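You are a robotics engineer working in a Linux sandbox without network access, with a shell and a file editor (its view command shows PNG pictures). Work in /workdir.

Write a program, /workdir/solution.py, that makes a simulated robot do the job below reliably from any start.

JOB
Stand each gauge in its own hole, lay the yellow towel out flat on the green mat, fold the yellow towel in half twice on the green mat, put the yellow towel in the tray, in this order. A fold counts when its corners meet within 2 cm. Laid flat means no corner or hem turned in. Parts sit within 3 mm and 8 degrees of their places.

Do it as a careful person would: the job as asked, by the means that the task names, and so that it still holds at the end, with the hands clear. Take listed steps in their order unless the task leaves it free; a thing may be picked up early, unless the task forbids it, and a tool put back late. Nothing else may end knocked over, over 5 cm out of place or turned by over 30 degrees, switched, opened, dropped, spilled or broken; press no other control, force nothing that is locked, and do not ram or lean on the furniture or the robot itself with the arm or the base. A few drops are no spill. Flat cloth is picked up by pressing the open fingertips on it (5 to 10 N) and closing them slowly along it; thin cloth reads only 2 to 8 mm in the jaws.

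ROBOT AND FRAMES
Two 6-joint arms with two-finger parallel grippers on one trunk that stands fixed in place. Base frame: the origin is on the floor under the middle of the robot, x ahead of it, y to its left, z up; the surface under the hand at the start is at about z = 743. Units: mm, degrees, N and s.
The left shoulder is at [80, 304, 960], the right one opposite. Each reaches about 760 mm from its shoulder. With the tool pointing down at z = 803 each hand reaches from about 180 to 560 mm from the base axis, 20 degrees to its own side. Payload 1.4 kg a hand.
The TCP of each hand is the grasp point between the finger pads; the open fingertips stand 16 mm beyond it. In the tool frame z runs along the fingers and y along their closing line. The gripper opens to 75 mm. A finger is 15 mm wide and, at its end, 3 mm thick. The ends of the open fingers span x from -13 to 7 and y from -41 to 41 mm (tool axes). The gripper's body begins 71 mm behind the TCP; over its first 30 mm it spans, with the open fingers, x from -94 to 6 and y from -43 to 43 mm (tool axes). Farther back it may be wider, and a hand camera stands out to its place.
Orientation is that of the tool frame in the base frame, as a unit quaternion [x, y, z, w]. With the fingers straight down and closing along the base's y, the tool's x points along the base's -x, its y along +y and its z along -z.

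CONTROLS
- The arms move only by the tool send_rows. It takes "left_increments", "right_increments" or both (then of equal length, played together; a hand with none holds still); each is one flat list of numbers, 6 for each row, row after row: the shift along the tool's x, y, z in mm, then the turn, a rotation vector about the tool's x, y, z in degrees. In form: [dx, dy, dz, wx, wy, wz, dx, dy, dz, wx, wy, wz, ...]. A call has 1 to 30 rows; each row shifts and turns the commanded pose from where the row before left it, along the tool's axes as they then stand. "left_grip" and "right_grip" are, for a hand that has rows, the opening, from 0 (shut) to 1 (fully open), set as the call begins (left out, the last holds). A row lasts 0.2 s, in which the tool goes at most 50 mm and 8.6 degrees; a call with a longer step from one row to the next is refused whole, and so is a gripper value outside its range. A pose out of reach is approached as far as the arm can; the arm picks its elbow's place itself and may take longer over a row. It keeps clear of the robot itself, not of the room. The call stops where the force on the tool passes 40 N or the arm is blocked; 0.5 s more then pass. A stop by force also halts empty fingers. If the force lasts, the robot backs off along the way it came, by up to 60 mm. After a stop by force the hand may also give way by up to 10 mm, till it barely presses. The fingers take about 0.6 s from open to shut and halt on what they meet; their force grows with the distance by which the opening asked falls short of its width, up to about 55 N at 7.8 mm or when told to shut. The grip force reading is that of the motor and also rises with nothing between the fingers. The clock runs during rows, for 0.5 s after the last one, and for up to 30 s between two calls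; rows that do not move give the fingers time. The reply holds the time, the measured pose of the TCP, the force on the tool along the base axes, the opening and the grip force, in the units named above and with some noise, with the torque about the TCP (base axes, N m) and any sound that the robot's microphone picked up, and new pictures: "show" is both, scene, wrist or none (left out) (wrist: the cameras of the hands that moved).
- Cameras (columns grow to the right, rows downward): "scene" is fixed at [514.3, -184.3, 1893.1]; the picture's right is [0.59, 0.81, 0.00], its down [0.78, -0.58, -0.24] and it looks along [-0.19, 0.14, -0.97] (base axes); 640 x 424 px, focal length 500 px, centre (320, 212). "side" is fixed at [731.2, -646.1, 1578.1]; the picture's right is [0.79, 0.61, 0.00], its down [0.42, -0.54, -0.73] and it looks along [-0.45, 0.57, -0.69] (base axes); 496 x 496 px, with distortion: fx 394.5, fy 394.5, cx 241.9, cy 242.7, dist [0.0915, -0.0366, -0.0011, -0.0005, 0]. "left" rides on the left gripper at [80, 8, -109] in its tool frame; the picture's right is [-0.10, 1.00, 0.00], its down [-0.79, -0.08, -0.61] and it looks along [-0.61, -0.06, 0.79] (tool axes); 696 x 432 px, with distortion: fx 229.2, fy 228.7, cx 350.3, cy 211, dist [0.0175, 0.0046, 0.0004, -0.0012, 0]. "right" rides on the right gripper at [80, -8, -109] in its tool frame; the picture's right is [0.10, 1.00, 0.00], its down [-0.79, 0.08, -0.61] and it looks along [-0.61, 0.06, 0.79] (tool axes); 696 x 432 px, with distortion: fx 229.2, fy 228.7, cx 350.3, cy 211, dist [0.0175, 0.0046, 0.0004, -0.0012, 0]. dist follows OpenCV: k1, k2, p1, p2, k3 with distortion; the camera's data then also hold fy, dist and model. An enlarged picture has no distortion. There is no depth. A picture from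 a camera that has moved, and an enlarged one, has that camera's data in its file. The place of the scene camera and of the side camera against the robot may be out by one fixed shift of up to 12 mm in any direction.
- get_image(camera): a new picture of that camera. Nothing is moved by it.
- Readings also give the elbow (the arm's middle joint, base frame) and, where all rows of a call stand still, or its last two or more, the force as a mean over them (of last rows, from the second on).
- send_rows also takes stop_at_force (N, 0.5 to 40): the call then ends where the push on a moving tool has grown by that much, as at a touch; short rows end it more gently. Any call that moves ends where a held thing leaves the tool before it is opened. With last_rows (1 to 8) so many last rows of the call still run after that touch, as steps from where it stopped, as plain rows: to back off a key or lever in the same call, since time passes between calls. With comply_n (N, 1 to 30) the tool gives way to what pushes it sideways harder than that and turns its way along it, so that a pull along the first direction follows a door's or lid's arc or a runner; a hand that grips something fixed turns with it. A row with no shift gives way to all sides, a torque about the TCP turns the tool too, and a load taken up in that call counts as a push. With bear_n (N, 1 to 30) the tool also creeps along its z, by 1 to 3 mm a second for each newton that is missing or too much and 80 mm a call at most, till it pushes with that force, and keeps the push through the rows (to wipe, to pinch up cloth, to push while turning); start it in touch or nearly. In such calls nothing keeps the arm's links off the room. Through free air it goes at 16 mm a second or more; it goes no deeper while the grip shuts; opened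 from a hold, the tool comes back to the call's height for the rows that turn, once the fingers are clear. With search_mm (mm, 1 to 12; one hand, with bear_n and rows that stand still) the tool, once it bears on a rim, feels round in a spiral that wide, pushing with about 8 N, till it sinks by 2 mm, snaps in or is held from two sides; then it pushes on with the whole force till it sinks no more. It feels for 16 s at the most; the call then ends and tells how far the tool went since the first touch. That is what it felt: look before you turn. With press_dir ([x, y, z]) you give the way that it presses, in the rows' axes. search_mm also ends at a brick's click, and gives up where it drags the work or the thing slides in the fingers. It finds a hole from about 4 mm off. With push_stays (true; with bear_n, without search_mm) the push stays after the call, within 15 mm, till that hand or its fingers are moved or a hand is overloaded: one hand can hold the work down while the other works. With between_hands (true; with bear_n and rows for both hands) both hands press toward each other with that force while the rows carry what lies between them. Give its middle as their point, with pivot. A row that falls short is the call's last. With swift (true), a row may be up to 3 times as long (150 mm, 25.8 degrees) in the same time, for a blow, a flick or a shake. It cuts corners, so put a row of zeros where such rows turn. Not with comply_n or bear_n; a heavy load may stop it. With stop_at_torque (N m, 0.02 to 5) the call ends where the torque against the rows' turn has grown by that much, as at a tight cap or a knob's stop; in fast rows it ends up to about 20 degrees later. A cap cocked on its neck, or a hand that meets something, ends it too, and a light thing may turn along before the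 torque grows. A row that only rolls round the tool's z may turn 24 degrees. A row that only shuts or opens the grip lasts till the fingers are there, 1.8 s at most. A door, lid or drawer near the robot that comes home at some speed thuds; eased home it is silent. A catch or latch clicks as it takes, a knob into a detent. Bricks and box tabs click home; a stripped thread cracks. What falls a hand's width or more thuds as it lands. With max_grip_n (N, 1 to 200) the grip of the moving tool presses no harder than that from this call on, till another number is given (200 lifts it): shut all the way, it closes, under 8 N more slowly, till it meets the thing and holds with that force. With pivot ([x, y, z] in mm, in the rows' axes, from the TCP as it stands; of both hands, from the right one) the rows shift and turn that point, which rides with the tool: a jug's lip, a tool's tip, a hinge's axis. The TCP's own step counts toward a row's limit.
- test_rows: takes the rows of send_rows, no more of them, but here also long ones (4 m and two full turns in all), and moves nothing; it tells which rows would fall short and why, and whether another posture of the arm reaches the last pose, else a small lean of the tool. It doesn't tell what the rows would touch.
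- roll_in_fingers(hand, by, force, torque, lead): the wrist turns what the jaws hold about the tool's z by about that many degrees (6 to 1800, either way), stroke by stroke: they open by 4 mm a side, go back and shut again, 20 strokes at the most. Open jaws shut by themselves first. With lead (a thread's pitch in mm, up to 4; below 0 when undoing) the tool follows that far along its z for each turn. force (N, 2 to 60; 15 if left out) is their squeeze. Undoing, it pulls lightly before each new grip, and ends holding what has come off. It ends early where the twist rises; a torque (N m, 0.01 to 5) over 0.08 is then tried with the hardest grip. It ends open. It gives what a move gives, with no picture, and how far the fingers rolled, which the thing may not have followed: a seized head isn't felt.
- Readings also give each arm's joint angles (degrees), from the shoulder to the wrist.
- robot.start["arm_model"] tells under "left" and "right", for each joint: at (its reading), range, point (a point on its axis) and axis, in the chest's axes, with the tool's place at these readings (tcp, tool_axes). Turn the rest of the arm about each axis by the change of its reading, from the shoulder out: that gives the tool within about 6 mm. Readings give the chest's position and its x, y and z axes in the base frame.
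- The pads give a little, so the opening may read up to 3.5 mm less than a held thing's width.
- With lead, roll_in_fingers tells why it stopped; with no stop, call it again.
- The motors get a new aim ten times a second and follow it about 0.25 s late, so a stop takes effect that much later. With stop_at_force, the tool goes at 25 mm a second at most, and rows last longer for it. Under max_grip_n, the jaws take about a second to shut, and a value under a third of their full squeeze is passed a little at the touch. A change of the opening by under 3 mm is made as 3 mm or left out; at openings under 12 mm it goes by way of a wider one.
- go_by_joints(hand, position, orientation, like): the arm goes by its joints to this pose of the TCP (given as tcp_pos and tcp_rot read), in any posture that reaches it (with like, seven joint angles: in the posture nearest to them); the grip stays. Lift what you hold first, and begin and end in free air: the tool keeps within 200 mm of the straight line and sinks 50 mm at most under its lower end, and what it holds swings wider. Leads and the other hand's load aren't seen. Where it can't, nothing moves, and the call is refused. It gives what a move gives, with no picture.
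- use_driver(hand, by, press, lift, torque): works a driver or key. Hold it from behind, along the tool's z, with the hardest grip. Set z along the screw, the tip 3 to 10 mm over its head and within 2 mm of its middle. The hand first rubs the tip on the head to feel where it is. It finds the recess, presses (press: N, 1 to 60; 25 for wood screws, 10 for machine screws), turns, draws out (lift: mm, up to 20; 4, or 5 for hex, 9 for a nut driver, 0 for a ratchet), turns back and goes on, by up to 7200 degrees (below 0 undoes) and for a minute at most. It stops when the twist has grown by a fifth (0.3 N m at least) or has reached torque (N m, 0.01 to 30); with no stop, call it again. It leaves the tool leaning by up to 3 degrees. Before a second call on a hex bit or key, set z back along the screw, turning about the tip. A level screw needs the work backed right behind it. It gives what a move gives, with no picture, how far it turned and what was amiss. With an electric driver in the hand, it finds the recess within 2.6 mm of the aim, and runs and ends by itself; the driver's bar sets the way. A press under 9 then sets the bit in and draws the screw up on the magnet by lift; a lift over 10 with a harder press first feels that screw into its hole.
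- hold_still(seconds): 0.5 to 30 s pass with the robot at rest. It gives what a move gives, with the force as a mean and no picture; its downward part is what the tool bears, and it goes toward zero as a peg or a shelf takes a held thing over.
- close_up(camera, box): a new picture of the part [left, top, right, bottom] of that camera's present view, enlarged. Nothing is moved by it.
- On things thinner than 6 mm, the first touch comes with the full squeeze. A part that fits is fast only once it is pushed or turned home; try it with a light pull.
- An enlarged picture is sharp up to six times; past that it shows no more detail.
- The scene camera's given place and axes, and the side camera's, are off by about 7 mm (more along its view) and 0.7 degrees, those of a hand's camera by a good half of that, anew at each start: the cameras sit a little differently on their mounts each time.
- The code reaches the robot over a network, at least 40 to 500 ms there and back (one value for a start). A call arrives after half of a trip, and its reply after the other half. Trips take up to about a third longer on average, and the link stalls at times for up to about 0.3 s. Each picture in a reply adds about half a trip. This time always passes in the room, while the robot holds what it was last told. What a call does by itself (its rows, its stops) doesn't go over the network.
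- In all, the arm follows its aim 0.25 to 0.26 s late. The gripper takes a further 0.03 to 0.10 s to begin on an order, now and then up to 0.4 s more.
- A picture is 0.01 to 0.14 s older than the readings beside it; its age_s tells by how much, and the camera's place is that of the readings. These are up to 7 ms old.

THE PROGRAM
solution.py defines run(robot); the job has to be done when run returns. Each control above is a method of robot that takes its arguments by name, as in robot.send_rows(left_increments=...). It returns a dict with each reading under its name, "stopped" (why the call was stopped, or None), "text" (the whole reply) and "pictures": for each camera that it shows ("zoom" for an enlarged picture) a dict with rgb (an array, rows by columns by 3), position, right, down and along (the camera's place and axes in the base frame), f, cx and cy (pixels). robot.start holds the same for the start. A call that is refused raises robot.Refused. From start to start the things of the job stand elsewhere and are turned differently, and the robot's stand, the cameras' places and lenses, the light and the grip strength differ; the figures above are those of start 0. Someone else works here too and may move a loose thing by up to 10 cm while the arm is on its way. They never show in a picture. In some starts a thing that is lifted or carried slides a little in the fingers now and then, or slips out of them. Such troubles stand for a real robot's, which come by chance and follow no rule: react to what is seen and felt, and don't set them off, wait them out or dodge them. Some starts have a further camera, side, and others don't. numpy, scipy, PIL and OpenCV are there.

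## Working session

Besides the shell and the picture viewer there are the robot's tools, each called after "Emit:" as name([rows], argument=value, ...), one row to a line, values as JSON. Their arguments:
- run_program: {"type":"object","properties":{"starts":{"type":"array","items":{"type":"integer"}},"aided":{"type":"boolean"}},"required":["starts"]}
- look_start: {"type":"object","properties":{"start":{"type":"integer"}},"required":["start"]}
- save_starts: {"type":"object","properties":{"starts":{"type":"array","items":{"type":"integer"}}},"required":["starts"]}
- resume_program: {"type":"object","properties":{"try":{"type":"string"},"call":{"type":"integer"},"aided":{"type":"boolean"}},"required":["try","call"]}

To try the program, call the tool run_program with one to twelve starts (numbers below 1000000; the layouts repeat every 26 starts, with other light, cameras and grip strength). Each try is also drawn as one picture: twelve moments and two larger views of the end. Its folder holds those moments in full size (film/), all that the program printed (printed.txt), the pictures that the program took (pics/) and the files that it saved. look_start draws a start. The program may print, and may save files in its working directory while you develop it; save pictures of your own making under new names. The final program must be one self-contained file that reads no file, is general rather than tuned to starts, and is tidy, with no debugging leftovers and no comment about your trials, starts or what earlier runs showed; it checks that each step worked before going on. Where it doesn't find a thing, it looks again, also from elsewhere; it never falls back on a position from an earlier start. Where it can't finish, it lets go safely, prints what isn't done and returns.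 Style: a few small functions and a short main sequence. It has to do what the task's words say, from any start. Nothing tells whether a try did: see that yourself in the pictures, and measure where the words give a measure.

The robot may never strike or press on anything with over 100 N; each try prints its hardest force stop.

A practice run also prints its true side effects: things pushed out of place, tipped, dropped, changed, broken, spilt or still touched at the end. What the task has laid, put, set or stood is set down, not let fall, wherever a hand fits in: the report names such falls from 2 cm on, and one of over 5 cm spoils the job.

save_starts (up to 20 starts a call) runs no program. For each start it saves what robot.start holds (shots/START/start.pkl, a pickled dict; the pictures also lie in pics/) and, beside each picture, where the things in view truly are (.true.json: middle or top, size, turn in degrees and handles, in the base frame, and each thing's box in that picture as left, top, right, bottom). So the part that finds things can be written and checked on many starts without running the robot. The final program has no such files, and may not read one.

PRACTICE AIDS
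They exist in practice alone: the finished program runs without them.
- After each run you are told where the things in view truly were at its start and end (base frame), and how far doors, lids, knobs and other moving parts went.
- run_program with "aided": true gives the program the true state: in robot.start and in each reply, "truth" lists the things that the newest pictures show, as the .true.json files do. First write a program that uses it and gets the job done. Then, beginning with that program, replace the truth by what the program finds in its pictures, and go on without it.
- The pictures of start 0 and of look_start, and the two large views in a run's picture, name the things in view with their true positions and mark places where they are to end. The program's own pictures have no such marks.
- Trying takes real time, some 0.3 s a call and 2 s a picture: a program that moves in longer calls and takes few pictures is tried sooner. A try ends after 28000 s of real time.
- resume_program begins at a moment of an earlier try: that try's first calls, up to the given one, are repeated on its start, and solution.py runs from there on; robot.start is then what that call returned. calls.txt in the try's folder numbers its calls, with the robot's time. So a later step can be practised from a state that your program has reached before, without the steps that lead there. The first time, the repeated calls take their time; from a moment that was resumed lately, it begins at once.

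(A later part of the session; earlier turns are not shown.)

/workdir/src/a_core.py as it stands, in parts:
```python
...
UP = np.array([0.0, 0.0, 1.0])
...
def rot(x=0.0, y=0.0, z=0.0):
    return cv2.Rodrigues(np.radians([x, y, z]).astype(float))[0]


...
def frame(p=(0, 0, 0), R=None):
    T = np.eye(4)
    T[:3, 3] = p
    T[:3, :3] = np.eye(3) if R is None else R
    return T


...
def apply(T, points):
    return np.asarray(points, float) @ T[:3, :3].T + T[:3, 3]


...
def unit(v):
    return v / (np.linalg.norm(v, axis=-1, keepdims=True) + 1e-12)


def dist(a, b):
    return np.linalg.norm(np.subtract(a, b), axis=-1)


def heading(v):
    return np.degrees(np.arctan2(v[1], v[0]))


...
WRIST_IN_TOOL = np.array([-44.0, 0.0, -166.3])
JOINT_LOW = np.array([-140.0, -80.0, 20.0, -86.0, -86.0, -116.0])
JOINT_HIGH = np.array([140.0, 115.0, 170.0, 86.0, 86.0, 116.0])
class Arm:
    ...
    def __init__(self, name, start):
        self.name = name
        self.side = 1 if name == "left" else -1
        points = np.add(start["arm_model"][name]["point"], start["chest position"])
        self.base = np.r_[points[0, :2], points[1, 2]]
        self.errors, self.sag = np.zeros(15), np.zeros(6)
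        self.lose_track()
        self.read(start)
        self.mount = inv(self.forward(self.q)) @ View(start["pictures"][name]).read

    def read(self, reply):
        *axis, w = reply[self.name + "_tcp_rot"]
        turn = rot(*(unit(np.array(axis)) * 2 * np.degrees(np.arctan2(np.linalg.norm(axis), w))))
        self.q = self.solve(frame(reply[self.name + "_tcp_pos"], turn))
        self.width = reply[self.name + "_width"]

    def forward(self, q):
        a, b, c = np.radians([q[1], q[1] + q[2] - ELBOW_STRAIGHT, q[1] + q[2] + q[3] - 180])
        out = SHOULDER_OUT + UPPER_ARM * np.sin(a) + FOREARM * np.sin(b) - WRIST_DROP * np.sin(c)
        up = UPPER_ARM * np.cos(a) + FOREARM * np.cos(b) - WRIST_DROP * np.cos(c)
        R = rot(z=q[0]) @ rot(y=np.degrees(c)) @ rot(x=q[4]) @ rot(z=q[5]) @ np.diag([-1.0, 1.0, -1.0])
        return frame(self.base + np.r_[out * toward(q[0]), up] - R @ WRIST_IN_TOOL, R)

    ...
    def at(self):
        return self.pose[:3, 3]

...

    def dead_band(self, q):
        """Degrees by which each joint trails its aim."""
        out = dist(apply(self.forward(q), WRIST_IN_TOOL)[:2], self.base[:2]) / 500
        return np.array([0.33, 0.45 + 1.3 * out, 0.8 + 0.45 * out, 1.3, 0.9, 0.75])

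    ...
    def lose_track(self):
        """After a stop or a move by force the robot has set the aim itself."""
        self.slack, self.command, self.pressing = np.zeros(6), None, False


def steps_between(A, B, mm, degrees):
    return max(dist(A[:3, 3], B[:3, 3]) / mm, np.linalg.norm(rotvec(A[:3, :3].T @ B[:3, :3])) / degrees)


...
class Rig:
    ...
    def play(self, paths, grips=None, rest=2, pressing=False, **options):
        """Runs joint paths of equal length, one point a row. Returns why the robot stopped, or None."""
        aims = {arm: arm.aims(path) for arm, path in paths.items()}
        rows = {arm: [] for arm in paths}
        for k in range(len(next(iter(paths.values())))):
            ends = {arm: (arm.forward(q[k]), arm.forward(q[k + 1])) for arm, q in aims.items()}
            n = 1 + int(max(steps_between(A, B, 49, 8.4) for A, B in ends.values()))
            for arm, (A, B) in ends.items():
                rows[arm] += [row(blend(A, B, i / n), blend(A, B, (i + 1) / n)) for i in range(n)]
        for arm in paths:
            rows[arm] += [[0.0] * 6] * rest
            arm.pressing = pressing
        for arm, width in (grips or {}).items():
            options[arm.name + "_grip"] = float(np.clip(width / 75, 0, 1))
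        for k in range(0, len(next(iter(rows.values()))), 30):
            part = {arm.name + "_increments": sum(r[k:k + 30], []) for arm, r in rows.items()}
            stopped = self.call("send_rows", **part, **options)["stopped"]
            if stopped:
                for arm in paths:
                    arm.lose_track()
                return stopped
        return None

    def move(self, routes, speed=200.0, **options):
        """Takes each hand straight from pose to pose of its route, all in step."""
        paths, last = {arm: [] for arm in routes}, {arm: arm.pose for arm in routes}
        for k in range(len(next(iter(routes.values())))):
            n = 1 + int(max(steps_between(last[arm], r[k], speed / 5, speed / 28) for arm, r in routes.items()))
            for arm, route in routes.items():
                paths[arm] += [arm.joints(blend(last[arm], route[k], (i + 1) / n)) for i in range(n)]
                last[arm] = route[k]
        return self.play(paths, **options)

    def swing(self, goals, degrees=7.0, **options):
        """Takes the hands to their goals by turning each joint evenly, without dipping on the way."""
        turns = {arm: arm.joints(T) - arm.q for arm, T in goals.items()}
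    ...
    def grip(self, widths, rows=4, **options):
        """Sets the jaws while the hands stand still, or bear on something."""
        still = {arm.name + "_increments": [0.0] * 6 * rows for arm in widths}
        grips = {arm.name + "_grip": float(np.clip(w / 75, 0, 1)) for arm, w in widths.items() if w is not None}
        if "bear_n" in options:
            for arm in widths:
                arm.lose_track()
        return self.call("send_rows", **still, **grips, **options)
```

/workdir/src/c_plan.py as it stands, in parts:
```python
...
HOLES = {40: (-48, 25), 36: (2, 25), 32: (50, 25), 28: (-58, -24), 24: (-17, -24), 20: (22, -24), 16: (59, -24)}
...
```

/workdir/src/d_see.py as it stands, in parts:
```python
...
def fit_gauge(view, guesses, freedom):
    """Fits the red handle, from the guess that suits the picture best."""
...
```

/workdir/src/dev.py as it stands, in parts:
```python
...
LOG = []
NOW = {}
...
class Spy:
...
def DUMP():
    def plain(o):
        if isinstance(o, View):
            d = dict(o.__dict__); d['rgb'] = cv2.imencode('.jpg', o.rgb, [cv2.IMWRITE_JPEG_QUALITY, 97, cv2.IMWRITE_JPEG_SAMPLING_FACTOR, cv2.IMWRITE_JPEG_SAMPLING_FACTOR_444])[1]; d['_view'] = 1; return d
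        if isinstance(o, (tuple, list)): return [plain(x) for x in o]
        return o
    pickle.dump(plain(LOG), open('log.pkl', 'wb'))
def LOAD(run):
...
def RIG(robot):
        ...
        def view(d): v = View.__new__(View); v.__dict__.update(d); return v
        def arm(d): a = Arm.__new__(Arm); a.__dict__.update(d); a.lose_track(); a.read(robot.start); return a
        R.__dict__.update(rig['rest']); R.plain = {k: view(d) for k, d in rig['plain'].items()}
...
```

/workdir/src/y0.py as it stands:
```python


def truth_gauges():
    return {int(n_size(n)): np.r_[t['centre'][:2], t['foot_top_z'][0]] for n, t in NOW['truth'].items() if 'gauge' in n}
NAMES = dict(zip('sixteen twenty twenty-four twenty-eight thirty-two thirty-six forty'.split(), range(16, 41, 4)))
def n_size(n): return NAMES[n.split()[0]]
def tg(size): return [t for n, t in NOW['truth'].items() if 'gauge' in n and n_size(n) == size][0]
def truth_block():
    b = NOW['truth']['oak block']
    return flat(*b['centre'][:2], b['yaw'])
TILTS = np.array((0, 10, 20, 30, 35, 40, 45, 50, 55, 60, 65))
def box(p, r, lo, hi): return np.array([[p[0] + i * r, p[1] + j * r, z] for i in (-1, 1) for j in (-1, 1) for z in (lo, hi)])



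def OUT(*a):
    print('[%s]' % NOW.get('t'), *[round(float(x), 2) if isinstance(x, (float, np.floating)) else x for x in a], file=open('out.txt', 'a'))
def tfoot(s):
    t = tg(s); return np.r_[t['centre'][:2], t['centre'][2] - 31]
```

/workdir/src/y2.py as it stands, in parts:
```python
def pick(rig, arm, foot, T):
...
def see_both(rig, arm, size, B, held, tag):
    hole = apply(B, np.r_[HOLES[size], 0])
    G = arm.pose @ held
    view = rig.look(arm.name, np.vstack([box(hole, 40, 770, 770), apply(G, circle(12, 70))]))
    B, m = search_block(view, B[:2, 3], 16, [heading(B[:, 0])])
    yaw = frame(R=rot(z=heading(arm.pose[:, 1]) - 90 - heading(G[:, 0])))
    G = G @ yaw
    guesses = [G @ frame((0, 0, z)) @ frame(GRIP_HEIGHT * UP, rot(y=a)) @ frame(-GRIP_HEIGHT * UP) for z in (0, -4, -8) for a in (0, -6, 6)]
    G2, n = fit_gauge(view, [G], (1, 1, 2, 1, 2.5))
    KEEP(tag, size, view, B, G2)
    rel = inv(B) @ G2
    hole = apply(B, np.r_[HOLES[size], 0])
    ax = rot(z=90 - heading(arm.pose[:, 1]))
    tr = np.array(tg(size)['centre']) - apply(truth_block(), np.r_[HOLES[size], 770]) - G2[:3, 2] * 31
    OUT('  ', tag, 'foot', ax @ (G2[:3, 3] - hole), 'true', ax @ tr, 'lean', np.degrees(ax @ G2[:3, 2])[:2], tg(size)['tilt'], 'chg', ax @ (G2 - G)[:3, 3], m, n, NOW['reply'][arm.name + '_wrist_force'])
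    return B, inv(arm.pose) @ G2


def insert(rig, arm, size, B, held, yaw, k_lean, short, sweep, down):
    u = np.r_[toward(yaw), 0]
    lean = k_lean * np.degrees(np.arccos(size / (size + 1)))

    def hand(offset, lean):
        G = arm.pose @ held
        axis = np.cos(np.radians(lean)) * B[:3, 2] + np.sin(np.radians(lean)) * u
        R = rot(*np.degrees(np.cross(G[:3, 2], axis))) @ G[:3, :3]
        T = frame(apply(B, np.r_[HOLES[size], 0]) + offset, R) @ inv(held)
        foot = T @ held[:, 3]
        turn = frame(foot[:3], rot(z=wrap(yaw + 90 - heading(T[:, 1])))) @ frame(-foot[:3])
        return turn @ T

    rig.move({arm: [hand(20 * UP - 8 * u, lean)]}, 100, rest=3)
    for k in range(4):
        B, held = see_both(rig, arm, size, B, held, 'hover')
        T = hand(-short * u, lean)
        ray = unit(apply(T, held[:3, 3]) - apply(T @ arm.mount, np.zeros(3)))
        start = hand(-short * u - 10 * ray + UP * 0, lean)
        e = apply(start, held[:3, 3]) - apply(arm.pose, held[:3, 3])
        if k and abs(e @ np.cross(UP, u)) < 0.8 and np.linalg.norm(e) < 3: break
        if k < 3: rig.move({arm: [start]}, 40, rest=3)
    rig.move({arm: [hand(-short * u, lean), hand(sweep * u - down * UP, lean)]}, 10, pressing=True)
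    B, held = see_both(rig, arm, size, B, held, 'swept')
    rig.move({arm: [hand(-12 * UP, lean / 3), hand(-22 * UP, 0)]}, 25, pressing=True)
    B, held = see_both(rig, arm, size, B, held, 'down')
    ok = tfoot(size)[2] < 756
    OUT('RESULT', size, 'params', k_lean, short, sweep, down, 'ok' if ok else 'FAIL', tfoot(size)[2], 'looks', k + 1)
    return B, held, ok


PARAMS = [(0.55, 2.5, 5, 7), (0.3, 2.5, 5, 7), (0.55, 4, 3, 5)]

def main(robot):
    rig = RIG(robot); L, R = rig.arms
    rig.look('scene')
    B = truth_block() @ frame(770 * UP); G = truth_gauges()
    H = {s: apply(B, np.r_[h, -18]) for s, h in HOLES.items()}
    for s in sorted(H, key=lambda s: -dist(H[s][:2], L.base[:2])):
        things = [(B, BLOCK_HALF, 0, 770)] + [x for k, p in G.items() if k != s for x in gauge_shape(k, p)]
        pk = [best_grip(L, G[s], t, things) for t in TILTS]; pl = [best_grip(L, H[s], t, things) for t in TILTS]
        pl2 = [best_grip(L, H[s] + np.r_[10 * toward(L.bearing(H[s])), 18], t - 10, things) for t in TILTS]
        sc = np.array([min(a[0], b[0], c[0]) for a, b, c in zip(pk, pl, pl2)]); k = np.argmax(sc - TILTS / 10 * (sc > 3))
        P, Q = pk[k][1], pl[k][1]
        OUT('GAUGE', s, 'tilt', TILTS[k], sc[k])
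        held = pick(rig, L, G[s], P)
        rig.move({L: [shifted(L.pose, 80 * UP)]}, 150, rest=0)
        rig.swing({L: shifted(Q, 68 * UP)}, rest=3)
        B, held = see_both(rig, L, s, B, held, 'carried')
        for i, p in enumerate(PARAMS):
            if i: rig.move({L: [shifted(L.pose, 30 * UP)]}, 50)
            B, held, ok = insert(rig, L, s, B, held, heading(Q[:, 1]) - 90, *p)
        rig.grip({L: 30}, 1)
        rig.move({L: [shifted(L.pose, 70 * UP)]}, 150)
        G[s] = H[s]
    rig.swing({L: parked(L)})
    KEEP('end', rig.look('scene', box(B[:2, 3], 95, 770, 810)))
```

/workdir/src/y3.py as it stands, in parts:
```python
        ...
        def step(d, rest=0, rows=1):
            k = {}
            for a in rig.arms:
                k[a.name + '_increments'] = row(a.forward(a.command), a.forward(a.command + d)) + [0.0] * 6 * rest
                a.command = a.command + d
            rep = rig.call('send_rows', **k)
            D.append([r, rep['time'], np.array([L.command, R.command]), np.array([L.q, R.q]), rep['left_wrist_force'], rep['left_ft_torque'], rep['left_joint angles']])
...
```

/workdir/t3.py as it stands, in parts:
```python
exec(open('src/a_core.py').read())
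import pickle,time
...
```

```bash
cd /workdir && python3 - <<'E'
s=open('src/a_core.py').read()
a=s.index('    def dead_band'); b=s.index('def steps_between')
s=s[:a]+'''    def lead(self, q, way):
        """Degrees by which each joint's aim has to lie ahead of it to move it that way (1 or -1)."""
        out = dist(apply(self.forward(q), WRIST_IN_TOOL)[:2], self.base[:2]) / 500
        friction = np.array([0.48, 0.1 + 1.9 * out, 1.05, 1.3, 1.1, 0.85])
        return way * friction + np.array([0, 0.5 - out, 0, 0, 0, 0]) + np.where(way > 0, *self.learnt)

    def aims(self, path):
        """Joint aims that make the joints follow the path in spite of their friction and sag."""
        aims, last, lead = [self.command], self.q, np.clip(self.command - self.q, -4, 4)
        for q in np.clip(path, JOINT_LOW, JOINT_HIGH):
            way, share = np.where(q > last, 1, -1), np.minimum(np.abs(q - last) / 0.1, 1)
            lead = lead + share * (self.lead(q, way) - lead)
            self.run = np.where(way * self.run > 0, self.run, self.run * (1 - share)) + q - last
            aims.append(q + lead)
            last = q
        self.command = aims[-1]
        return aims

    def learn(self, before):
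        """After a free move, the joints that moved show how much lead they take."""
        way = np.where(self.run > 0, 1, -1)
        more = np.clip(self.command - self.q - self.lead(self.q, way), -1.5, 1.5)
        moved = np.abs(self.q - before) > 0.15
        self.learnt += np.array([way > 0, way < 0]) * np.where(moved | (more * way > 0), more, 0) * (abs(self.run) > 0.1)
        self.learnt = np.clip(self.learnt, -2.5, 2.5)


'''+s[b:]
s=s.replace('''        self.errors, self.sag = np.zeros(15), np.zeros(6)
        self.lose_track()
        self.read(start)
''','''        self.errors, self.learnt, self.run = np.zeros(15), np.zeros((2, 6)), np.zeros(6)
        self.read(start)
        self.command = self.q
''')
s=s.replace('''        aims = {arm: arm.aims(path) for arm, path in paths.items()}
''','''        before = {arm: arm.q for arm in paths}
        aims = {arm: arm.aims(path) for arm, path in paths.items()}
''').replace('''            arm.pressing = pressing
''','').replace('''                    arm.lose_track()
                return stopped
        return None
''','''                    arm.command = arm.q
                return stopped
        for arm in paths:
            if rest and not pressing:
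                arm.learn(before[arm])
            DEBUG_MOVE(arm, paths[arm], rest, pressing)
        return None
''').replace('''        if "bear_n" in options:
            for arm in widths:
                arm.lose_track()
''','').replace('while the hands stand still, or bear on something','while the hands stand still')
s=s.replace('''    def move(self, routes, speed=200.0, **options):
        """Takes each hand straight from pose to pose of its route, all in step."""''','''    def move(self, routes, speed=200.0, wiggle=0.0, **options):
        """Takes each hand straight from pose to pose of its route, all in step, swaying sideways by wiggle mm."""''')
s=s.replace('''                last[arm] = route[k]
        return self.play''','''                last[arm] = route[k]
        for arm, path in paths.items():
            for k, q in enumerate(path[:-1]):
                q[0] += (-1) ** (k // 2) * np.degrees(wiggle / dist(arm.at[:2], arm.base[:2]))
        return self.play''')
open('src/a_core.py','w').write(s)
s=open('src/dev.py').read()
s=s.replace("a.lose_track(); a.read(robot.start); return a","a.read(robot.start); a.command = d['command'] if np.abs(d['q'] - a.q).max() < 0.3 else a.q; return a")
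s+='''MOVES = []
def DEBUG_MOVE(arm, path, rest, pressing):
    if rest and not pressing: MOVES.append((arm.name, np.array(path), arm.q, arm.learnt.copy(), (arm.forward(arm.q) - arm.forward(path[-1]))[:3, 3]))
'''
s=s.replace("    pickle.dump(plain(LOG), open('log.pkl', 'wb'))","    pickle.dump(plain(LOG), open('log.pkl', 'wb')); pickle.dump(MOVES, open('moves.pkl', 'wb'))")
open('src/dev.py','w').write(s)

s=open('src/y2.py').read()
s=s.replace("G2, n = fit_gauge(view, [G], (1, 1, 2, 1, 2.5))","G2, n = fit_gauge(view, [G @ frame((0, 0, z)) for z in (0, -4, -8)], (0.4, 0.4, 1.5, 0.2, 0.2))")
s=s.replace("    G = arm.pose @ held\n    view","    held = NOW['held']; G = arm.pose @ held\n    view")
s=s.replace("        held = pick(rig, L, G[s], P)\n","        held = NOW['held'] = pick(rig, L, G[s], P)\n")
a=s.index('    rig.move({arm: [hand(20 * UP'); b=s.index('    ok = tfoot')
s=s[:a]+'''    rig.move({arm: [hand(20 * UP - 12 * u, lean)]}, 100)
    B, held = see_both(rig, arm, size, B, held, 'high')
    for k in range(3):
        T = hand(-short * u, lean)
        ray = unit(apply(T, held[:3, 3]) - apply(T @ arm.mount, np.zeros(3)))
        start = hand(-short * u - 8 * ray + 2 * UP, lean)
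        e = apply(start, held[:3, 3]) - apply(arm.pose, held[:3, 3])
        if k and abs(e @ np.cross(UP, u)) < 2 and np.linalg.norm(e) < 6: break
        rig.move({arm: [start]}, 40)
        B, held = see_both(rig, arm, size, B, held, 'hover')
    def foot(): return rot(z=-yaw) @ (apply(arm.pose, held[:3, 3]) - apply(B, np.r_[HOLES[size], 0]))
    rig.move({arm: [hand(-short * u, lean), hand(-short * u - down / 2 * UP, lean)]}, 15, pressing=True, rest=0)
    f0 = foot()
    rig.move({arm: [hand(sweep * u - down * UP, lean)]}, 4, wiggle=wig, pressing=True, rest=0)
    f1 = foot()
    rig.move({arm: [hand(-14 * UP + u, lean / 3), hand(-23 * UP, 0)]}, 15, wiggle=wig, pressing=True)
    OUT('   touch', f0, 'swept', f1, 'down', foot())
    B, held = see_both(rig, arm, size, B, held, 'down')
'''+s[b:]
s=s.replace("k_lean, short, sweep, down","k_lean, short, sweep, down, wig").replace("PARAMS = [(0.55, 2.5, 5, 7), (0.3, 2.5, 5, 7), (0.55, 4, 3, 5)]","PARAMS = [(0.6, 4, 4, 10, 1.2), (0.6, 4, 4, 10, 0), (0.9, 4, 4, 10, 1.2)]")
s=s.replace("heading(Q[:, 1]) - 90, *p)","heading(Q[:, 1]) - 90, *p)")
open('src/y2.py','w').write(s)
E
./build.sh a_core.py b_calib.py c_plan.py d_see.py dev.py y0.py y2.py
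```

```text
(no output)
```

Emit:
run_program(starts=[0,7,10], aided=true)

```text
start 0: the program ran to its end; ended at 475 s after 306 calls; force stops 0; side effects: none; picture: runs/018_start0/film.png
truly, at the start (base frame, mm): oak block middle [548.0, 361.0, 755.0], turned 20.0 degrees; sixteen millimetre gauge middle [419.0, 350.0, 771.0], turned -100.0 degrees; twenty millimetre gauge middle [217.0, 445.0, 771.0], turned -179.0 degrees; twenty-four millimetre gauge middle [217.0, 301.0, 771.0], turned 148.0 degrees; twenty-eight millimetre gauge middle [251.0, 512.0, 771.0], turned 42.0 degrees; thirty-two millimetre gauge middle [412.0, 299.0, 771.0], turned -82.0 degrees; thirty-six millimetre gauge middle [451.0, 498.0, 771.0], turned 126.0 degrees; forty millimetre gauge middle [282.0, 368.0, 771.0], turned -151.0 degrees; yellow towel middle [333.0, -134.0, 763.0], its own corners [[322.0, -191.0, 744.0], [372.0, -224.0, 790.0], [435.0, -115.0, 744.0], [260.0, -10.0, 744.0]], 29% lying open; green mat top [455.0, 0.0, 743.0], turned -90.0 degrees; tray top [370.0, -385.0, 744.0], turned -90.0 degrees
truly, at the end (base frame, mm): oak block middle [547.0, 361.0, 755.0], turned 20.0 degrees; sixteen millimetre gauge middle [611.0, 359.0, 783.0], turned -100.0 degrees; twenty millimetre gauge middle [576.0, 345.0, 783.0], turned 63.0 degrees; twenty-four millimetre gauge middle [539.0, 333.0, 783.0], turned -119.0 degrees; twenty-eight millimetre gauge middle [501.0, 318.0, 783.0], turned 16.0 degrees; thirty-two millimetre gauge middle [586.0, 401.0, 783.0], turned -71.0 degrees; thirty-six millimetre gauge middle [540.0, 385.0, 783.0], turned 109.0 degrees; forty millimetre gauge middle [493.0, 368.0, 783.0], turned 171.0 degrees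; yellow towel middle [333.0, -134.0, 763.0], its own corners [[322.0, -191.0, 744.0], [372.0, -224.0, 790.0], [435.0, -115.0, 744.0], [260.0, -10.0, 744.0]], 29% lying open; green mat top [455.0, 0.0, 743.0], turned -90.0 degrees; tray top [370.0, -385.0, 744.0], turned -90.0 degrees; tray middle [370.0, -385.0, 755.0], turned -90.0 degrees
[15 18s] calib [455.7  -0.3  -0. ] 0.76 5 5
real 924 cpu 17

start 7: the program ran to its end; ended at 551 s after 342 calls; force stops 8, the hardest at 40 N; side effects: none; picture: runs/018_start7/film.png
truly, at the start (base frame, mm): oak block middle [613.0, 405.0, 755.0], turned 13.0 degrees; sixteen millimetre gauge middle [356.0, 399.0, 771.0], turned 4.0 degrees; twenty millimetre gauge middle [457.0, 529.0, 771.0], turned -146.0 degrees; twenty-four millimetre gauge middle [474.0, 462.0, 771.0], turned 29.0 degrees; twenty-eight millimetre gauge middle [400.0, 371.0, 771.0], turned 151.0 degrees; thirty-two millimetre gauge middle [360.0, 500.0, 771.0], turned -91.0 degrees; thirty-six millimetre gauge middle [525.0, 589.0, 771.0], turned 156.0 degrees; forty millimetre gauge middle [330.0, 564.0, 771.0], turned -46.0 degrees; yellow towel middle [376.0, -97.0, 762.0], its own corners [[378.0, -144.0, 744.0], [473.0, -140.0, 744.0], [461.0, -54.0, 744.0], [324.0, 23.0, 744.0]], 31% lying open; green mat top [555.0, 50.0, 743.0], turned -90.0 degrees; tray top [470.0, -335.0, 744.0], turned -90.0 degrees
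truly, at the end (base frame, mm): oak block middle [637.0, 409.0, 755.0], turned 20.0 degrees; sixteen millimetre gauge middle [700.0, 406.0, 783.0], turned 44.0 degrees; twenty millimetre gauge middle [636.0, 383.0, 784.0], turned -172.0 degrees; twenty-four millimetre gauge middle [596.0, 387.0, 781.0], turned -90.0 degrees; twenty-eight millimetre gauge middle [456.0, 376.0, 754.0], turned 93.0 degrees; thirty-two millimetre gauge middle [675.0, 450.0, 783.0], turned -104.0 degrees; thirty-six millimetre gauge middle [530.0, 601.0, 771.0], turned 147.0 degrees; forty millimetre gauge middle [583.0, 416.0, 783.0], turned -73.0 degrees; yellow towel middle [376.0, -97.0, 762.0], its own corners [[378.0, -144.0, 744.0], [473.0, -140.0, 744.0], [461.0, -54.0, 744.0], [324.0, 23.0, 744.0]], 31% lying open; green mat top [555.0, 50.0, 743.0], turned -90.0 degrees; tray top [470.0, -335.0, 744.0], turned -90.0 degrees
[15 20s] calib [557.4  49.7  -0. ] 0.72 5 5
[56 87s] STOPPED stopped in row 8 (left hand): the force on the tool passed its limit at 40 N (the readings are from after the stop); the commanded pose is now the measured one
[62 94s] STOPPED stopped in row 5 (left hand): the force on the tool passed its limit at 40 N (the readings are from after the stop); the commanded pose is now the measured one
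[63 96s] STOPPED stopped in row 5 (left hand): the force on the tool passed its limit at 40 N (the readings are from after the stop); the commanded pose is now the measured one
[147 236s] STOPPED stopped in row 10 (left hand): the force on the tool passed its limit at 40 N (the readings are from after the stop); the commanded pose is now the measured one
[148 238s] STOPPED stopped in row 6 (left hand): the force on the tool passed its limit at 40 N (the readings are from after the stop); the commanded pose is now the measured one
[163 264s] STOPPED stopped in row 4 (left hand): the held thing left the tool; the commanded pose is now the measured one
[236 379s] STOPPED stopped in row 6 (left hand): the force on the tool passed its limit at 40 N (the readings are from after the stop); the commanded pose is now the measured one
[238 380s] STOPPED stopped in row 3 (left hand): the force on the tool passed its limit at 40 N (the readings are from after the stop); the commanded pose is now the measured one
[243 390s] STOPPED stopped in row 6 (left hand): the force on the tool passed its limit at 40 N (the readings are from after the stop); the commanded pose is now the measured one
[302 486s] STOPPED stopped in row 3 (left hand): the held thing left the tool; the commanded pose is now the measured one
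real 998 cpu 19

start 10: the program ran to its end; ended at 513 s after 308 calls; force stops 1, the hardest at 40 N; side effects: none; picture: runs/018_start10/film.png
truly, at the start (base frame, mm): oak block middle [438.0, 243.0, 755.0], turned 0.0 degrees; sixteen millimetre gauge middle [292.0, 219.0, 771.0], turned 17.0 degrees; twenty millimetre gauge middle [451.0, 337.0, 771.0], turned 165.0 degrees; twenty-four millimetre gauge middle [319.0, 440.0, 771.0], turned 117.0 degrees; twenty-eight millimetre gauge middle [366.0, 371.0, 771.0], turned 139.0 degrees; thirty-two millimetre gauge middle [234.0, 225.0, 771.0], turned 109.0 degrees; thirty-six millimetre gauge middle [218.0, 334.0, 771.0], turned -46.0 degrees; forty millimetre gauge middle [450.0, 450.0, 771.0], turned 9.0 degrees; yellow towel middle [332.0, -209.0, 762.0], its own corners [[334.0, -256.0, 744.0], [428.0, -248.0, 744.0], [442.0, -181.0, 744.0], [247.0, -82.0, 744.0]], 31% lying open; green mat top [455.0, -100.0, 743.0], turned -90.0 degrees; tray top [370.0, -485.0, 744.0], turned -90.0 degrees
truly, at the end (base frame, mm): oak block middle [438.0, 243.0, 755.0], turned 1.0 degrees; sixteen millimetre gauge middle [497.0, 219.0, 783.0], turned 36.0 degrees; twenty millimetre gauge middle [460.0, 219.0, 783.0], turned 149.0 degrees; twenty-four millimetre gauge middle [421.0, 219.0, 783.0], turned 77.0 degrees; twenty-eight millimetre gauge middle [380.0, 218.0, 783.0], turned 111.0 degrees; thirty-two millimetre gauge middle [487.0, 268.0, 783.0], turned -172.0 degrees; thirty-six millimetre gauge middle [439.0, 268.0, 783.0], turned 16.0 degrees; forty millimetre gauge middle [390.0, 267.0, 783.0], turned -14.0 degrees; yellow towel middle [332.0, -209.0, 762.0], its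 own corners [[334.0, -256.0, 744.0], [428.0, -248.0, 744.0], [442.0, -181.0, 744.0], [247.0, -82.0, 744.0]], 31% lying open; green mat top [455.0, -100.0, 743.0], turned -90.0 degrees; tray top [370.0, -485.0, 744.0], turned -90.0 degrees; tray middle [370.0, -485.0, 755.0], turned -90.0 degrees
[15 19s] calib [ 456.9 -100.8   -0.3] 0.66 4 5
[63 105s] STOPPED stopped in row 5 (left hand): the force on the tool passed its limit at 40 N (the readings are from after the stop); the commanded pose is now the measured one
real 971 cpu 17
```

```bash
cd /workdir && grep -h "RESULT" runs/018_start*/out.txt | awk '{printf "%s:%s ", $4,$11} NR%21==0{print ""}'; cat > mv.py <<'E'
import pickle,sys,glob,numpy as np
np.set_printoptions(precision=2,suppress=True,linewidth=200)
for f in sorted(glob.glob('runs/%s_start*/moves.pkl'%sys.argv[1])):
    M=pickle.load(open(f,'rb'));e=np.array([m[4] for m in M]);n=np.linalg.norm(e,axis=1)
    print(f[5:17],len(M),'pct',np.percentile(n,[50,80,95,100]),'joint rms',np.sqrt(np.mean([(m[2]-m[1][-1])**2 for m in M],0)),'learnt',np.mean([m[3] for m in M],0).ravel())
E
python3 mv.py 018
```

```text
16:ok 16:ok 16:ok 32:ok 32:ok 32:ok 20:ok 20:ok 20:ok 36:ok 36:ok 36:ok 24:ok 24:ok 24:ok 28:ok 28:ok 28:ok 40:ok 40:ok 40:ok 
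16:ok 16:ok 16:ok 32:ok 32:ok 32:ok 20:ok 20:ok 20:ok 36:FAIL 36:FAIL 36:ok 24:ok 24:ok 24:ok 40:ok 40:ok 40:ok 28:ok 28:ok 28:ok 
16:ok 16:ok 16:ok 32:ok 32:ok 32:ok 20:FAIL 20:ok 20:ok 36:ok 36:ok 36:ok 24:FAIL 24:FAIL 24:FAIL 40:FAIL 40:ok 40:ok 28:ok 28:ok 28:ok 
018_start0/m 112 pct [ 2.9   6.09 12.32 13.99] joint rms [0.24 0.46 0.5  0.41 0.21 0.3 ] learnt [-0.5  -0.25 -0.39 -0.54 -0.19  0.23  0.    0.04 -0.29 -0.15  0.23  0.58]
018_start10/ 112 pct [ 3.58  6.55  8.88 11.44] joint rms [0.24 0.48 0.55 0.72 0.28 0.3 ] learnt [-0.13 -0.22  0.19 -0.6  -0.34 -0.26  0.19 -0.06  0.24 -0.69  0.24  0.08]
018_start7/m 127 pct [  3.93   7.6   21.06 178.08] joint rms [0.2  0.94 4.4  1.28 0.2  0.14] learnt [ 0.05 -0.02 -0.23  0.15 -0.21 -0.16  0.29  0.14 -0.41 -0.17  0.08  0.14]
```

```bash
cd /workdir && f() { sed 's/  */ /g; s/\[ /[/g' | cut -c1-150; }; awk -F'[[ ]' '($2>=50&&$2<=68)||($2>=143&&$2<=166)||($2>=232&&$2<=246)||($2>=296&&$2<=308)' runs/018_start7/out.txt | f; echo; grep -B7 "FAIL" runs/018_start10/out.txt | grep -v "high\|carried" | f
```

```text
[51 80s] touch [-2.1 0.7 -4.1] swept [-1.8 0.5 -8.5] down [-1. 0.3 -17.5]
[52 80s] down foot [1. 0.1 -17.5] true [1.2 0.1 -18. ] lean [-0.1 -0.3] 1 chg [0.5 0.7 -0.2] 0.73 0.59 [11.2, 2.6, -0.4]
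[52 80s] RESULT 16 params 0.6 4 4 10 0 ok 752.0 looks 3
[55 84s] high foot [-11.2 24. 45.4] true [-22.2 -0.1 0.8] lean [13.1 -0.8] 20 chg [0.8 1.1 3.2] 0.15 0.37 [-13.1, -2.2, 1.5]
[57 87s] hover foot [-57.2 3.4 -4.6] true [-27.2 0.4 2. ] lean [20.1 -2.6] 19 chg [1.7 0.8 2.6] 0.07 0.67 [10.8, 1.2, -0.3]
[59 90s] hover foot [-25.9 -3.4 2.2] true [-25.3 -3. 1.6] lean [17.9 -0.9] 19 chg [0.1 0.5 0.3] 0.51 0.68 [-8.4, -2.2, -1.4]
[61 92s] hover foot [-25. -3.9 2.4] true [-24.3 -3.7 1.6] lean [18. -0.2] 19 chg [1.6 0.9 3.1] 0.76 0.65 [13.0, 0.8, -1.9]
[65 105s] touch [-31.1 -4. -2.6] swept [-28.4 -5.8 1. ] down [-13.1 0.9 -18.4]
[66 105s] down foot [-0.1 0.4 -17.1] true [0.8 0.7 -18. ] lean [2.6 0. ] 4 chg [0.6 0.9 -0.3] 0.63 0.59 [10.2, 1.3, 1.7]
[66 105s] RESULT 16 params 0.9 4 4 10 1.2 ok 752.0 looks 3
[68 108s] GAUGE 32 tilt 50 15.0
[144 230s] hover foot [-43.8 1.1 -4.2] true [-47.8 1.1 2.3] lean [21.6 -0.6] 20 chg [1.8 0.1 4.5] 0.32 0.51 [-7.2, -1.5, -5.1]
[146 233s] hover foot [-44.3 0.2 -4.5] true [-45.2 0.7 2.4] lean [22.2 -0.5] 20 chg [1.5 0.5 3.2] 0.36 0.36 [-7.2, -1.7, -0.6]
[150 248s] touch [-44.3 -3.1 -25.8] swept [-44.3 -3.2 -24.6] down [-13.1 -1.9 -18.8]
[151 248s] down foot [-26.7 -7.4 -20.9] true [-35.4 -6.4 -17. ] lean [2.2 0.9] 4 chg [0.1 -0.4 2.7] 0.55 0.67 [7.8, 1.7, 2.9]
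[151 248s] RESULT 20 params 0.9 4 4 10 1.2 ok 753.0 looks 3
[153 251s] GAUGE 36 tilt 40 15.0
[155 254s] over [-0.4 5.6 2. ] 0.98
[157 256s] around [0.2 4. 0.2] 0.86 off [-2.2 -4.2 3.5]
[159 258s] around [1.1 3.3 2.2] 0.86 off [1.7 -2.3 5.1]
[161 260s] around [5.7 4.8 0.3] 0.8 off [5.6 -0.1 -2. ]
[165 266s] carried foot [-13.8 -4.6 53.1] true [-57.8 186.8 -30. ] lean [-0.2 -1.1] 0 chg [-0. 0. 0.] 0.72 0.0 [-11.3, -3.1, -1.2]
[232 372s] down foot [7.3 -0.2 5. ] true [-4.1 0.3 8. ] lean [-2.2 -0.4] 32 chg [0.2 0. -0.2] 0.62 0.51 [8.5, 2.6, 4.4]
[232 372s] RESULT 24 params 0.6 4 4 10 0 FAIL 778.0 looks 3
[235 376s] high foot [-7.1 -12.5 40.4] true [-35.6 -1.1 -4.6] lean [9. -0.3] 54 chg [0.7 0.1 4. ] 0.11 0.33 [-4.8, -1.9, 4.9]
[237 379s] hover foot [-26.7 -2.3 -28.7] true [-34.7 -1.5 -8.6] lean [16.8 0.5] 70 chg [0.6 0.4 1.6] 0.32 0.21 [12.0, 1.4, 0.9]
[239 380s] hover foot [-21.8 -1.9 -21.9] true [-34.6 -1.5 -8.7] lean [16.6 0.5] 70 chg [0.3 0.2 0.7] 0.34 0.18 [6.2, 1.8, -0.2]
[241 383s] hover foot [-57.1 -2. -24.7] true [-68.9 -1.6 -8.7] lean [21.8 0.5] 78 chg [0.4 0.1 0.8] 0.27 0.22 [13.5, 2.7, -3.0]
[245 401s] touch [-36.8 0. -29.6] swept [-57. 0.5 -42.3] down [-19.1 -3.5 -26.5]
[246 401s] down foot [-12. -0.7 -26.5] true [-29.8 -1. -9.9] lean [4.1 -0.1] 70 chg [0. 0.4 0. ] 0.42 0.17 [11.4, 3.2, 1.5]
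[246 401s] RESULT 24 params 0.9 4 4 10 1.2 FAIL 760.0 looks 3
[296 478s] around [-1. -0.7 -0.2] 0.96 off [-2.2 0. 2.8]
[298 480s] around [-0.4 0. 1.1] 0.94 off [1.7 0.3 5.2]
[300 482s] around [-0.8 0.1 1.7] 0.95 off [-5.4 -1.4 -1. ]
[304 488s] carried foot [-38.2 12.1 45.1] true [-132.5 30. -47. ] lean [1.4 -0.5] 90 chg [-0.3 -0.3 -9. ] 0.55 0.23 [-12.6, -1.3, -1.9]
[306 490s] high foot [-11.7 0.9 25.1] true [-137. 27.9 -46.6] lean [8.9 -0.4] 90 chg [-0.6 0. -4. ] 0.57 0.0 [-14.4, -1.3, -1.0]
[308 492s] hover foot [-15.7 0.5 10.9] true [-137.7 27.6 -46.5] lean [10. -0.5] 90 chg [-1.3 0.1 -7.6] 0.52 0.01 [-3.1, 1.2, 2.2]

[147 244s] around [0.7 1.7 1.8] 0.98 off [-3.6 -1.9 0.6]
[149 245s] around [-0.9 1.1 1.1] 0.96 off [-5.5 -0.5 -2.6]
[157 255s] hover foot [-7.8 -1.3 4.5] true [-7.8 -0.4 7.4] lean [8.9 0.3] 8 chg [-0.3 -1.2 -4.5] 0.38 0.43 [-13.8, 0.7, -2.6]
[160 264s] touch [3.6 -1. -2.2] swept [2.8 1.1 -0.9] down [5.3 -0.7 -4.6]
[161 264s] down foot [1.9 0.1 1.6] true [2.3 0.4 0. ] lean [-0.6 -0.5] 1 chg [-0.2 -0.4 0.1] 0.41 0.75 [9.0, 0.1, 7.8]
[161 264s] RESULT 36 params 0.6 4 4 10 1.2 FAIL 770.0 looks 2
[166 270s] hover foot [0.9 -0. 12.4] true [1.3 0.5 10.2] lean [6.9 -0.1] 6 chg [-0.2 -0.5 0.1] 0.4 0.62 [-6.9, -0.3, 0.1]
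[168 272s] hover foot [-1.6 0.6 6.8] true [-2.4 1.3 6.3] lean [8. -0.2] 7 chg [0.3 -0.5 -0.9] 0.4 0.6 [-9.5, -0.6, -0.8]
[171 282s] touch [-3.9 0.2 -1. ] swept [-4.1 0.1 -0.8] down [-2.4 0.2 -1. ]
[172 282s] down foot [-5.7 -0.3 -2.9] true [-5.5 0.3 0. ] lean [0.8 0.5] 1 chg [0.3 -1. -4.4] 0.34 0.44 [8.8, -1.5, 6.6]
[172 282s] RESULT 36 params 0.6 4 4 10 0 FAIL 770.0 looks 3
```

```bash
cd /workdir && cat > t22.py <<'E'
import pickle,numpy as np
np.set_printoptions(precision=1,suppress=True,linewidth=200)
M=[m for m in pickle.load(open('runs/018_start0/moves.pkl','rb')) if m[0]=='left']
for i in list(range(1,34))+list(range(78,104)):
    _,p,q,l,e=M[i];d=p[-1]-(p[-2] if len(p)>1 else M[i-1][2]);s=''
    for j in (0,1,2,3):
        k=0 if d[j]>0 else 1
        s+='| %5.1f %5.2f %5.1f '%(d[j],l[k,j],q[j]-p[-1][j])
    print(i,'%2d'%len(p),s,e)
E
python3 t22.py
```

```text
1  5 |   0.1 -0.14   0.1 |   2.7  0.02  -0.2 |  -0.2 -0.45   0.5 |  -6.3  0.17  -0.1  [-1.6  1.3 -1.1]
2 10 |   0.1 -0.16   0.0 |  -0.0  0.20  -0.3 |  -0.4  0.27  -0.7 |   3.6 -0.75   0.7  [ 0.3 -0.4  4.8]
3  6 |  -2.9  0.34  -0.0 |  -1.8  0.13   0.1 |   2.1 -0.27   0.3 |  -0.1  0.52  -0.4  [ 0.3  0.  -1.5]
4 10 |   1.8 -0.02  -0.1 |  -1.1  0.13   0.0 |   0.5 -0.14  -0.1 |   0.5 -0.58  -0.2  [ 1.2 -0.4  0.3]
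5 12 |   6.3 -0.30   0.3 |  -0.1  1.16  -1.0 |  -0.3 -0.59   0.9 |   0.1 -0.21  -0.4  [-0.3 -2.7  0.7]
6 11 |  -5.2  0.62  -0.3 |   0.9 -0.12   0.1 |   4.1 -0.49   0.4 |  -8.2  0.30   0.2  [-3.1 -1.6 -3.2]
7  4 |   0.1 -0.30  -0.1 |   3.8 -0.03  -0.1 |   0.9 -0.33  -0.2 |  -4.8 -0.42   0.7  [-1.2 -0.4 -0.2]
8  8 |  -0.2  0.12   0.6 |   4.7  0.26  -0.3 |  -6.8 -1.30   0.7 |   2.3 -0.08  -0.1  [-3.3  5.7 -1.5]
9  4 |  -0.2  0.11   0.0 |   3.8 -0.09   0.3 |  -6.2 -0.45  -0.9 |   5.4 -0.58   0.5  [1.3 0.1 0.9]
10  2 |   0.1 -0.30   0.1 |   0.5 -0.03  -0.1 |   0.6 -0.48   0.2 |  -1.0 -0.14  -0.3  [ 0.4  0.9 -0. ]
11  4 |   0.0  0.51  -0.0 |  -0.7  0.39   0.8 |  -0.6 -1.08   0.6 |   1.3 -0.12  -0.5  [ -3.5  -0.1 -10. ]
12  4 |   0.0 -0.30  -0.0 |   2.7  0.03  -0.1 |  -6.9 -0.34  -0.7 |   6.9 -0.42   0.3  [ 2.4 -0.1  4.4]
13  3 |   0.0 -0.26  -0.1 |   0.5 -0.03   0.1 |   0.3 -0.62   0.1 |  -0.6 -0.08  -0.1  [-0.6 -0.4 -1.3]
14  4 |   0.0  0.51  -0.0 |  -0.7  0.20   0.2 |  -0.6 -0.72   0.4 |   1.3 -0.45   0.0  [-2.6 -0.4 -4.1]
15  5 |   0.0 -0.26   0.1 |   6.8  0.41  -0.4 | -14.4 -0.83   0.1 |  11.0 -0.11  -0.3  [ 1.9 -0.   3.8]
16  3 |   0.0 -0.26  -0.0 |   1.0 -0.20   0.6 |  -0.9  0.01  -0.8 |   0.2 -0.71   0.6  [-0.6  0.  -1.8]
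17  3 |   0.0  0.51  -0.1 |  -1.7  0.94  -0.7 |  -2.6 -0.05   0.1 |   4.3 -0.30  -0.4  [ 2.3 -0.1  7.4]
18  8 |  -0.8  0.01   0.5 |  -4.6  0.48   0.5 |   6.9 -0.42  -0.2 |  -1.6 -0.29   0.2  [-0.3  3.1 -1.9]
19  4 |  -0.2 -0.10   0.1 |   3.3  0.15  -0.3 |   1.2 -0.50   0.1 |  -4.6 -0.05  -0.2  [1.3 0.2 2. ]
20  1 |  -0.2 -0.27   0.2 |   1.3  0.18  -0.0 |  -0.6  0.03  -0.1 |  -0.1 -0.13   0.1  [0.4 0.6 0.4]
21  8 |   1.5 -0.37   0.1 |   4.5 -0.41   0.6 |  -6.6 -0.37   0.4 |   2.1 -1.50   1.2  [-7.8 -0.4 -9.7]
22  2 |  -0.0 -0.27  -0.1 |   4.3 -0.28  -0.1 |  -6.3 -0.90   0.5 |   5.2 -0.76  -0.7  [ 0.9 -1.3 -0.8]
23  2 |  -0.0 -0.27  -0.0 |   0.7 -0.28   0.0 |  -0.1 -0.59  -0.3 |  -0.4 -0.27   0.1  [ 1.1 -0.1  1.5]
24  4 |   0.0 -0.27  -0.0 |  -0.7 -0.00   0.5 |  -0.7 -0.81   0.2 |   1.3 -1.24   0.5  [-4.  -1.  -6.4]
25  3 |   0.1 -0.69   0.0 |   1.9  0.01  -0.3 |  -5.3 -1.20   0.4 |   5.9 -0.57  -0.7  [1.3 0.3 1.3]
26  2 |   0.1 -0.62  -0.1 |   1.0 -0.38   0.4 |  -0.2 -0.73  -0.5 |  -0.4 -0.49   0.2  [ 0.7 -0.4 -1.2]
27  4 |   0.0 -0.27  -0.0 |  -0.7 -0.33   0.3 |  -0.7 -0.87   0.1 |   1.3 -0.66   0.1  [-1.7 -0.7 -3.9]
28  4 |   0.0 -0.57  -0.1 |   3.5 -0.47   0.1 |  -7.9 -0.04  -0.8 |   7.4 -0.87   0.2  [ 2.8 -0.2  3.3]
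29  3 |   0.0 -0.51  -0.1 |   0.5 -0.71   0.2 |   0.2 -0.56   0.1 |  -0.5 -0.44  -0.0  [-0.5 -0.6 -2.4]
30  3 |   0.0 -0.27  -0.0 |  -1.5  0.63  -1.0 |  -2.9  0.47  -0.5 |   4.4 -0.37  -0.5  [ 5.6  0.5 12.8]
31 15 |   0.8 -0.72   0.2 |  -2.7 -0.14   0.8 |   4.3 -0.13  -0.4 |   1.5 -0.15  -0.2  [ 2.  -1.7 -2.7]
32  4 |   0.2 -0.83   0.1 |   3.4  0.07  -0.8 |   1.7 -0.46   0.3 |  -5.3  0.47  -0.9  [2.  1.5 1.5]
33 15 |  -1.2  0.02  -0.3 |   2.7 -0.11   0.2 |  -2.8 -0.38   0.8 |  -2.8 -0.38   0.8  [-7.8 -4.3 -8.4]
78  3 |   0.2 -0.42  -0.3 |   3.8  0.01  -0.3 |  -3.8 -0.88   0.1 |   3.0 -0.29  -0.3  [ 1.3 -2.1  1.7]
79  2 |   0.2 -0.40  -0.0 |   0.9 -0.14   0.2 |  -0.0  0.02  -0.8 |  -0.7  0.21  -0.3  [5.7 0.6 2.4]
80  1 |  -0.1  0.32   0.0 |   0.0 -0.13  -0.0 |   0.5 -0.90   1.0 |   0.6 -0.71   0.4  [-7.6  0.6 -4.2]
81  1 |  -0.1  0.23   0.1 |   0.1 -0.10  -0.0 |  -1.1 -0.49   0.5 |  -0.2  0.24  -0.0  [-2.7  0.6 -1.8]
82  4 |   0.0  0.23  -0.0 |  -0.7 -0.29  -0.3 |  -0.7 -0.06  -0.4 |   1.4 -1.09   0.4  [ 1.5 -0.3  3.6]
83  3 |  -0.1  0.08   0.2 |   2.4  0.08  -0.2 |  -4.5 -0.62   0.6 |   5.3 -0.42  -0.7  [ 0.1  0.7 -1.1]
84  2 |  -0.0  0.05   0.0 |   1.0 -0.21   0.3 |  -0.4 -0.33  -0.3 |  -0.4  0.06   0.2  [ 0.2  0.3 -0.9]
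85  4 |   0.0 -0.06  -0.0 |  -0.7 -0.01  -0.3 |  -0.7 -0.46   0.1 |   1.4 -0.70   0.3  [-1.3  0.1  1.4]
86  4 |  -0.0 -0.08   0.0 |   3.4 -0.24   0.0 |  -6.3 -0.09  -0.4 |   6.2 -0.45  -0.2  [2.9 0.8 1.2]
87  2 |   0.1 -0.40   0.1 |   1.1 -0.33   0.1 |  -0.3 -0.27   0.2 |  -0.3  0.27  -0.2  [-0.3  0.9 -1.5]
88  3 |   0.0 -0.08   0.0 |  -1.6  0.34  -0.3 |  -3.0  0.77  -1.0 |   4.6 -0.80   0.4  [4.5 0.2 7.5]
89  8 |   1.5 -1.11   0.7 |  -5.2  0.08   0.3 |   6.9  0.25  -1.1 |  -1.1 -0.38   0.7  [2.6 3.3 3.7]
90  4 |  -0.1 -0.46   0.4 |   3.7  0.40  -0.7 |   2.0 -0.07   0.3 |  -5.7 -0.71   0.3  [-2.3  1.3  1.4]
91  1 |  -0.7 -0.82   0.4 |   1.2  0.09   0.3 |  -0.3  0.55   0.2 |  -0.8 -0.58  -0.1  [-2.1 -0.1 -1.9]
92  1 |  -0.7 -0.79  -0.0 |  -0.2  0.39  -0.3 |  -0.4  0.07   0.5 |   0.2 -0.61  -0.2  [-1.8 -0.8 -0.4]
93  8 |  -0.6 -0.25  -0.5 |   5.3 -0.76   0.9 |  -6.4 -0.17   0.2 |   0.8 -1.30   0.7  [-5.  -4.1 -7.7]
94  2 |   0.2 -0.86  -0.3 |   3.5 -0.55  -0.2 |  -3.4 -0.43   0.3 |   2.9 -0.70  -0.6  [ 1.9 -2.4  0.4]
95  2 |   0.2 -0.71  -0.2 |   0.9 -0.75   0.2 |  -0.0 -0.04  -0.3 |  -0.6 -0.38  -0.2  [ 2.4 -0.2  0. ]
96  1 |   0.4 -0.37  -0.3 |  -0.2  0.34   0.1 |   0.5  0.26  -0.3 |  -0.2 -0.44   0.1  [ 1.9 -1.9  1.1]
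97  1 |   0.4 -0.59   0.2 |  -0.3  0.08   0.3 |   0.6 -0.29   0.6 |  -0.1 -0.02  -0.4  [-2.3  1.6 -4.1]
98  4 |   0.0 -0.25  -0.0 |  -0.7 -0.58   0.7 |  -0.7 -0.38   0.3 |   1.4 -1.05   0.3  [-5.  -0.7 -6.5]
99  2 |   0.0 -0.55  -0.0 |   2.2 -0.70  -0.0 |  -5.6 -0.10  -0.3 |   6.5 -0.78  -0.3  [2.8 0.2 1.6]
100  2 |  -0.0 -0.25  -0.1 |   0.9 -0.71   0.0 |   0.1 -0.17  -0.1 |  -0.7 -0.22   0.2  [-0.2 -0.1  0.4]
101  4 |   0.0 -0.25  -0.1 |  -0.7 -0.85   0.3 |  -0.7 -0.14   0.0 |   1.4 -1.11   0.3  [-2.1 -0.6 -2.3]
102  4 |   0.0 -0.51  -0.1 |   2.5 -0.60  -0.1 |  -5.2 -0.38   0.2 |   5.5 -0.49  -0.6  [ 1.6  0.3 -0.3]
103  3 |   0.0 -0.51  -0.0 |   0.8 -0.62   0.0 |   0.0 -0.47   0.3 |  -0.7  0.13  -0.4  [-0.2 -0.2 -1.4]
```

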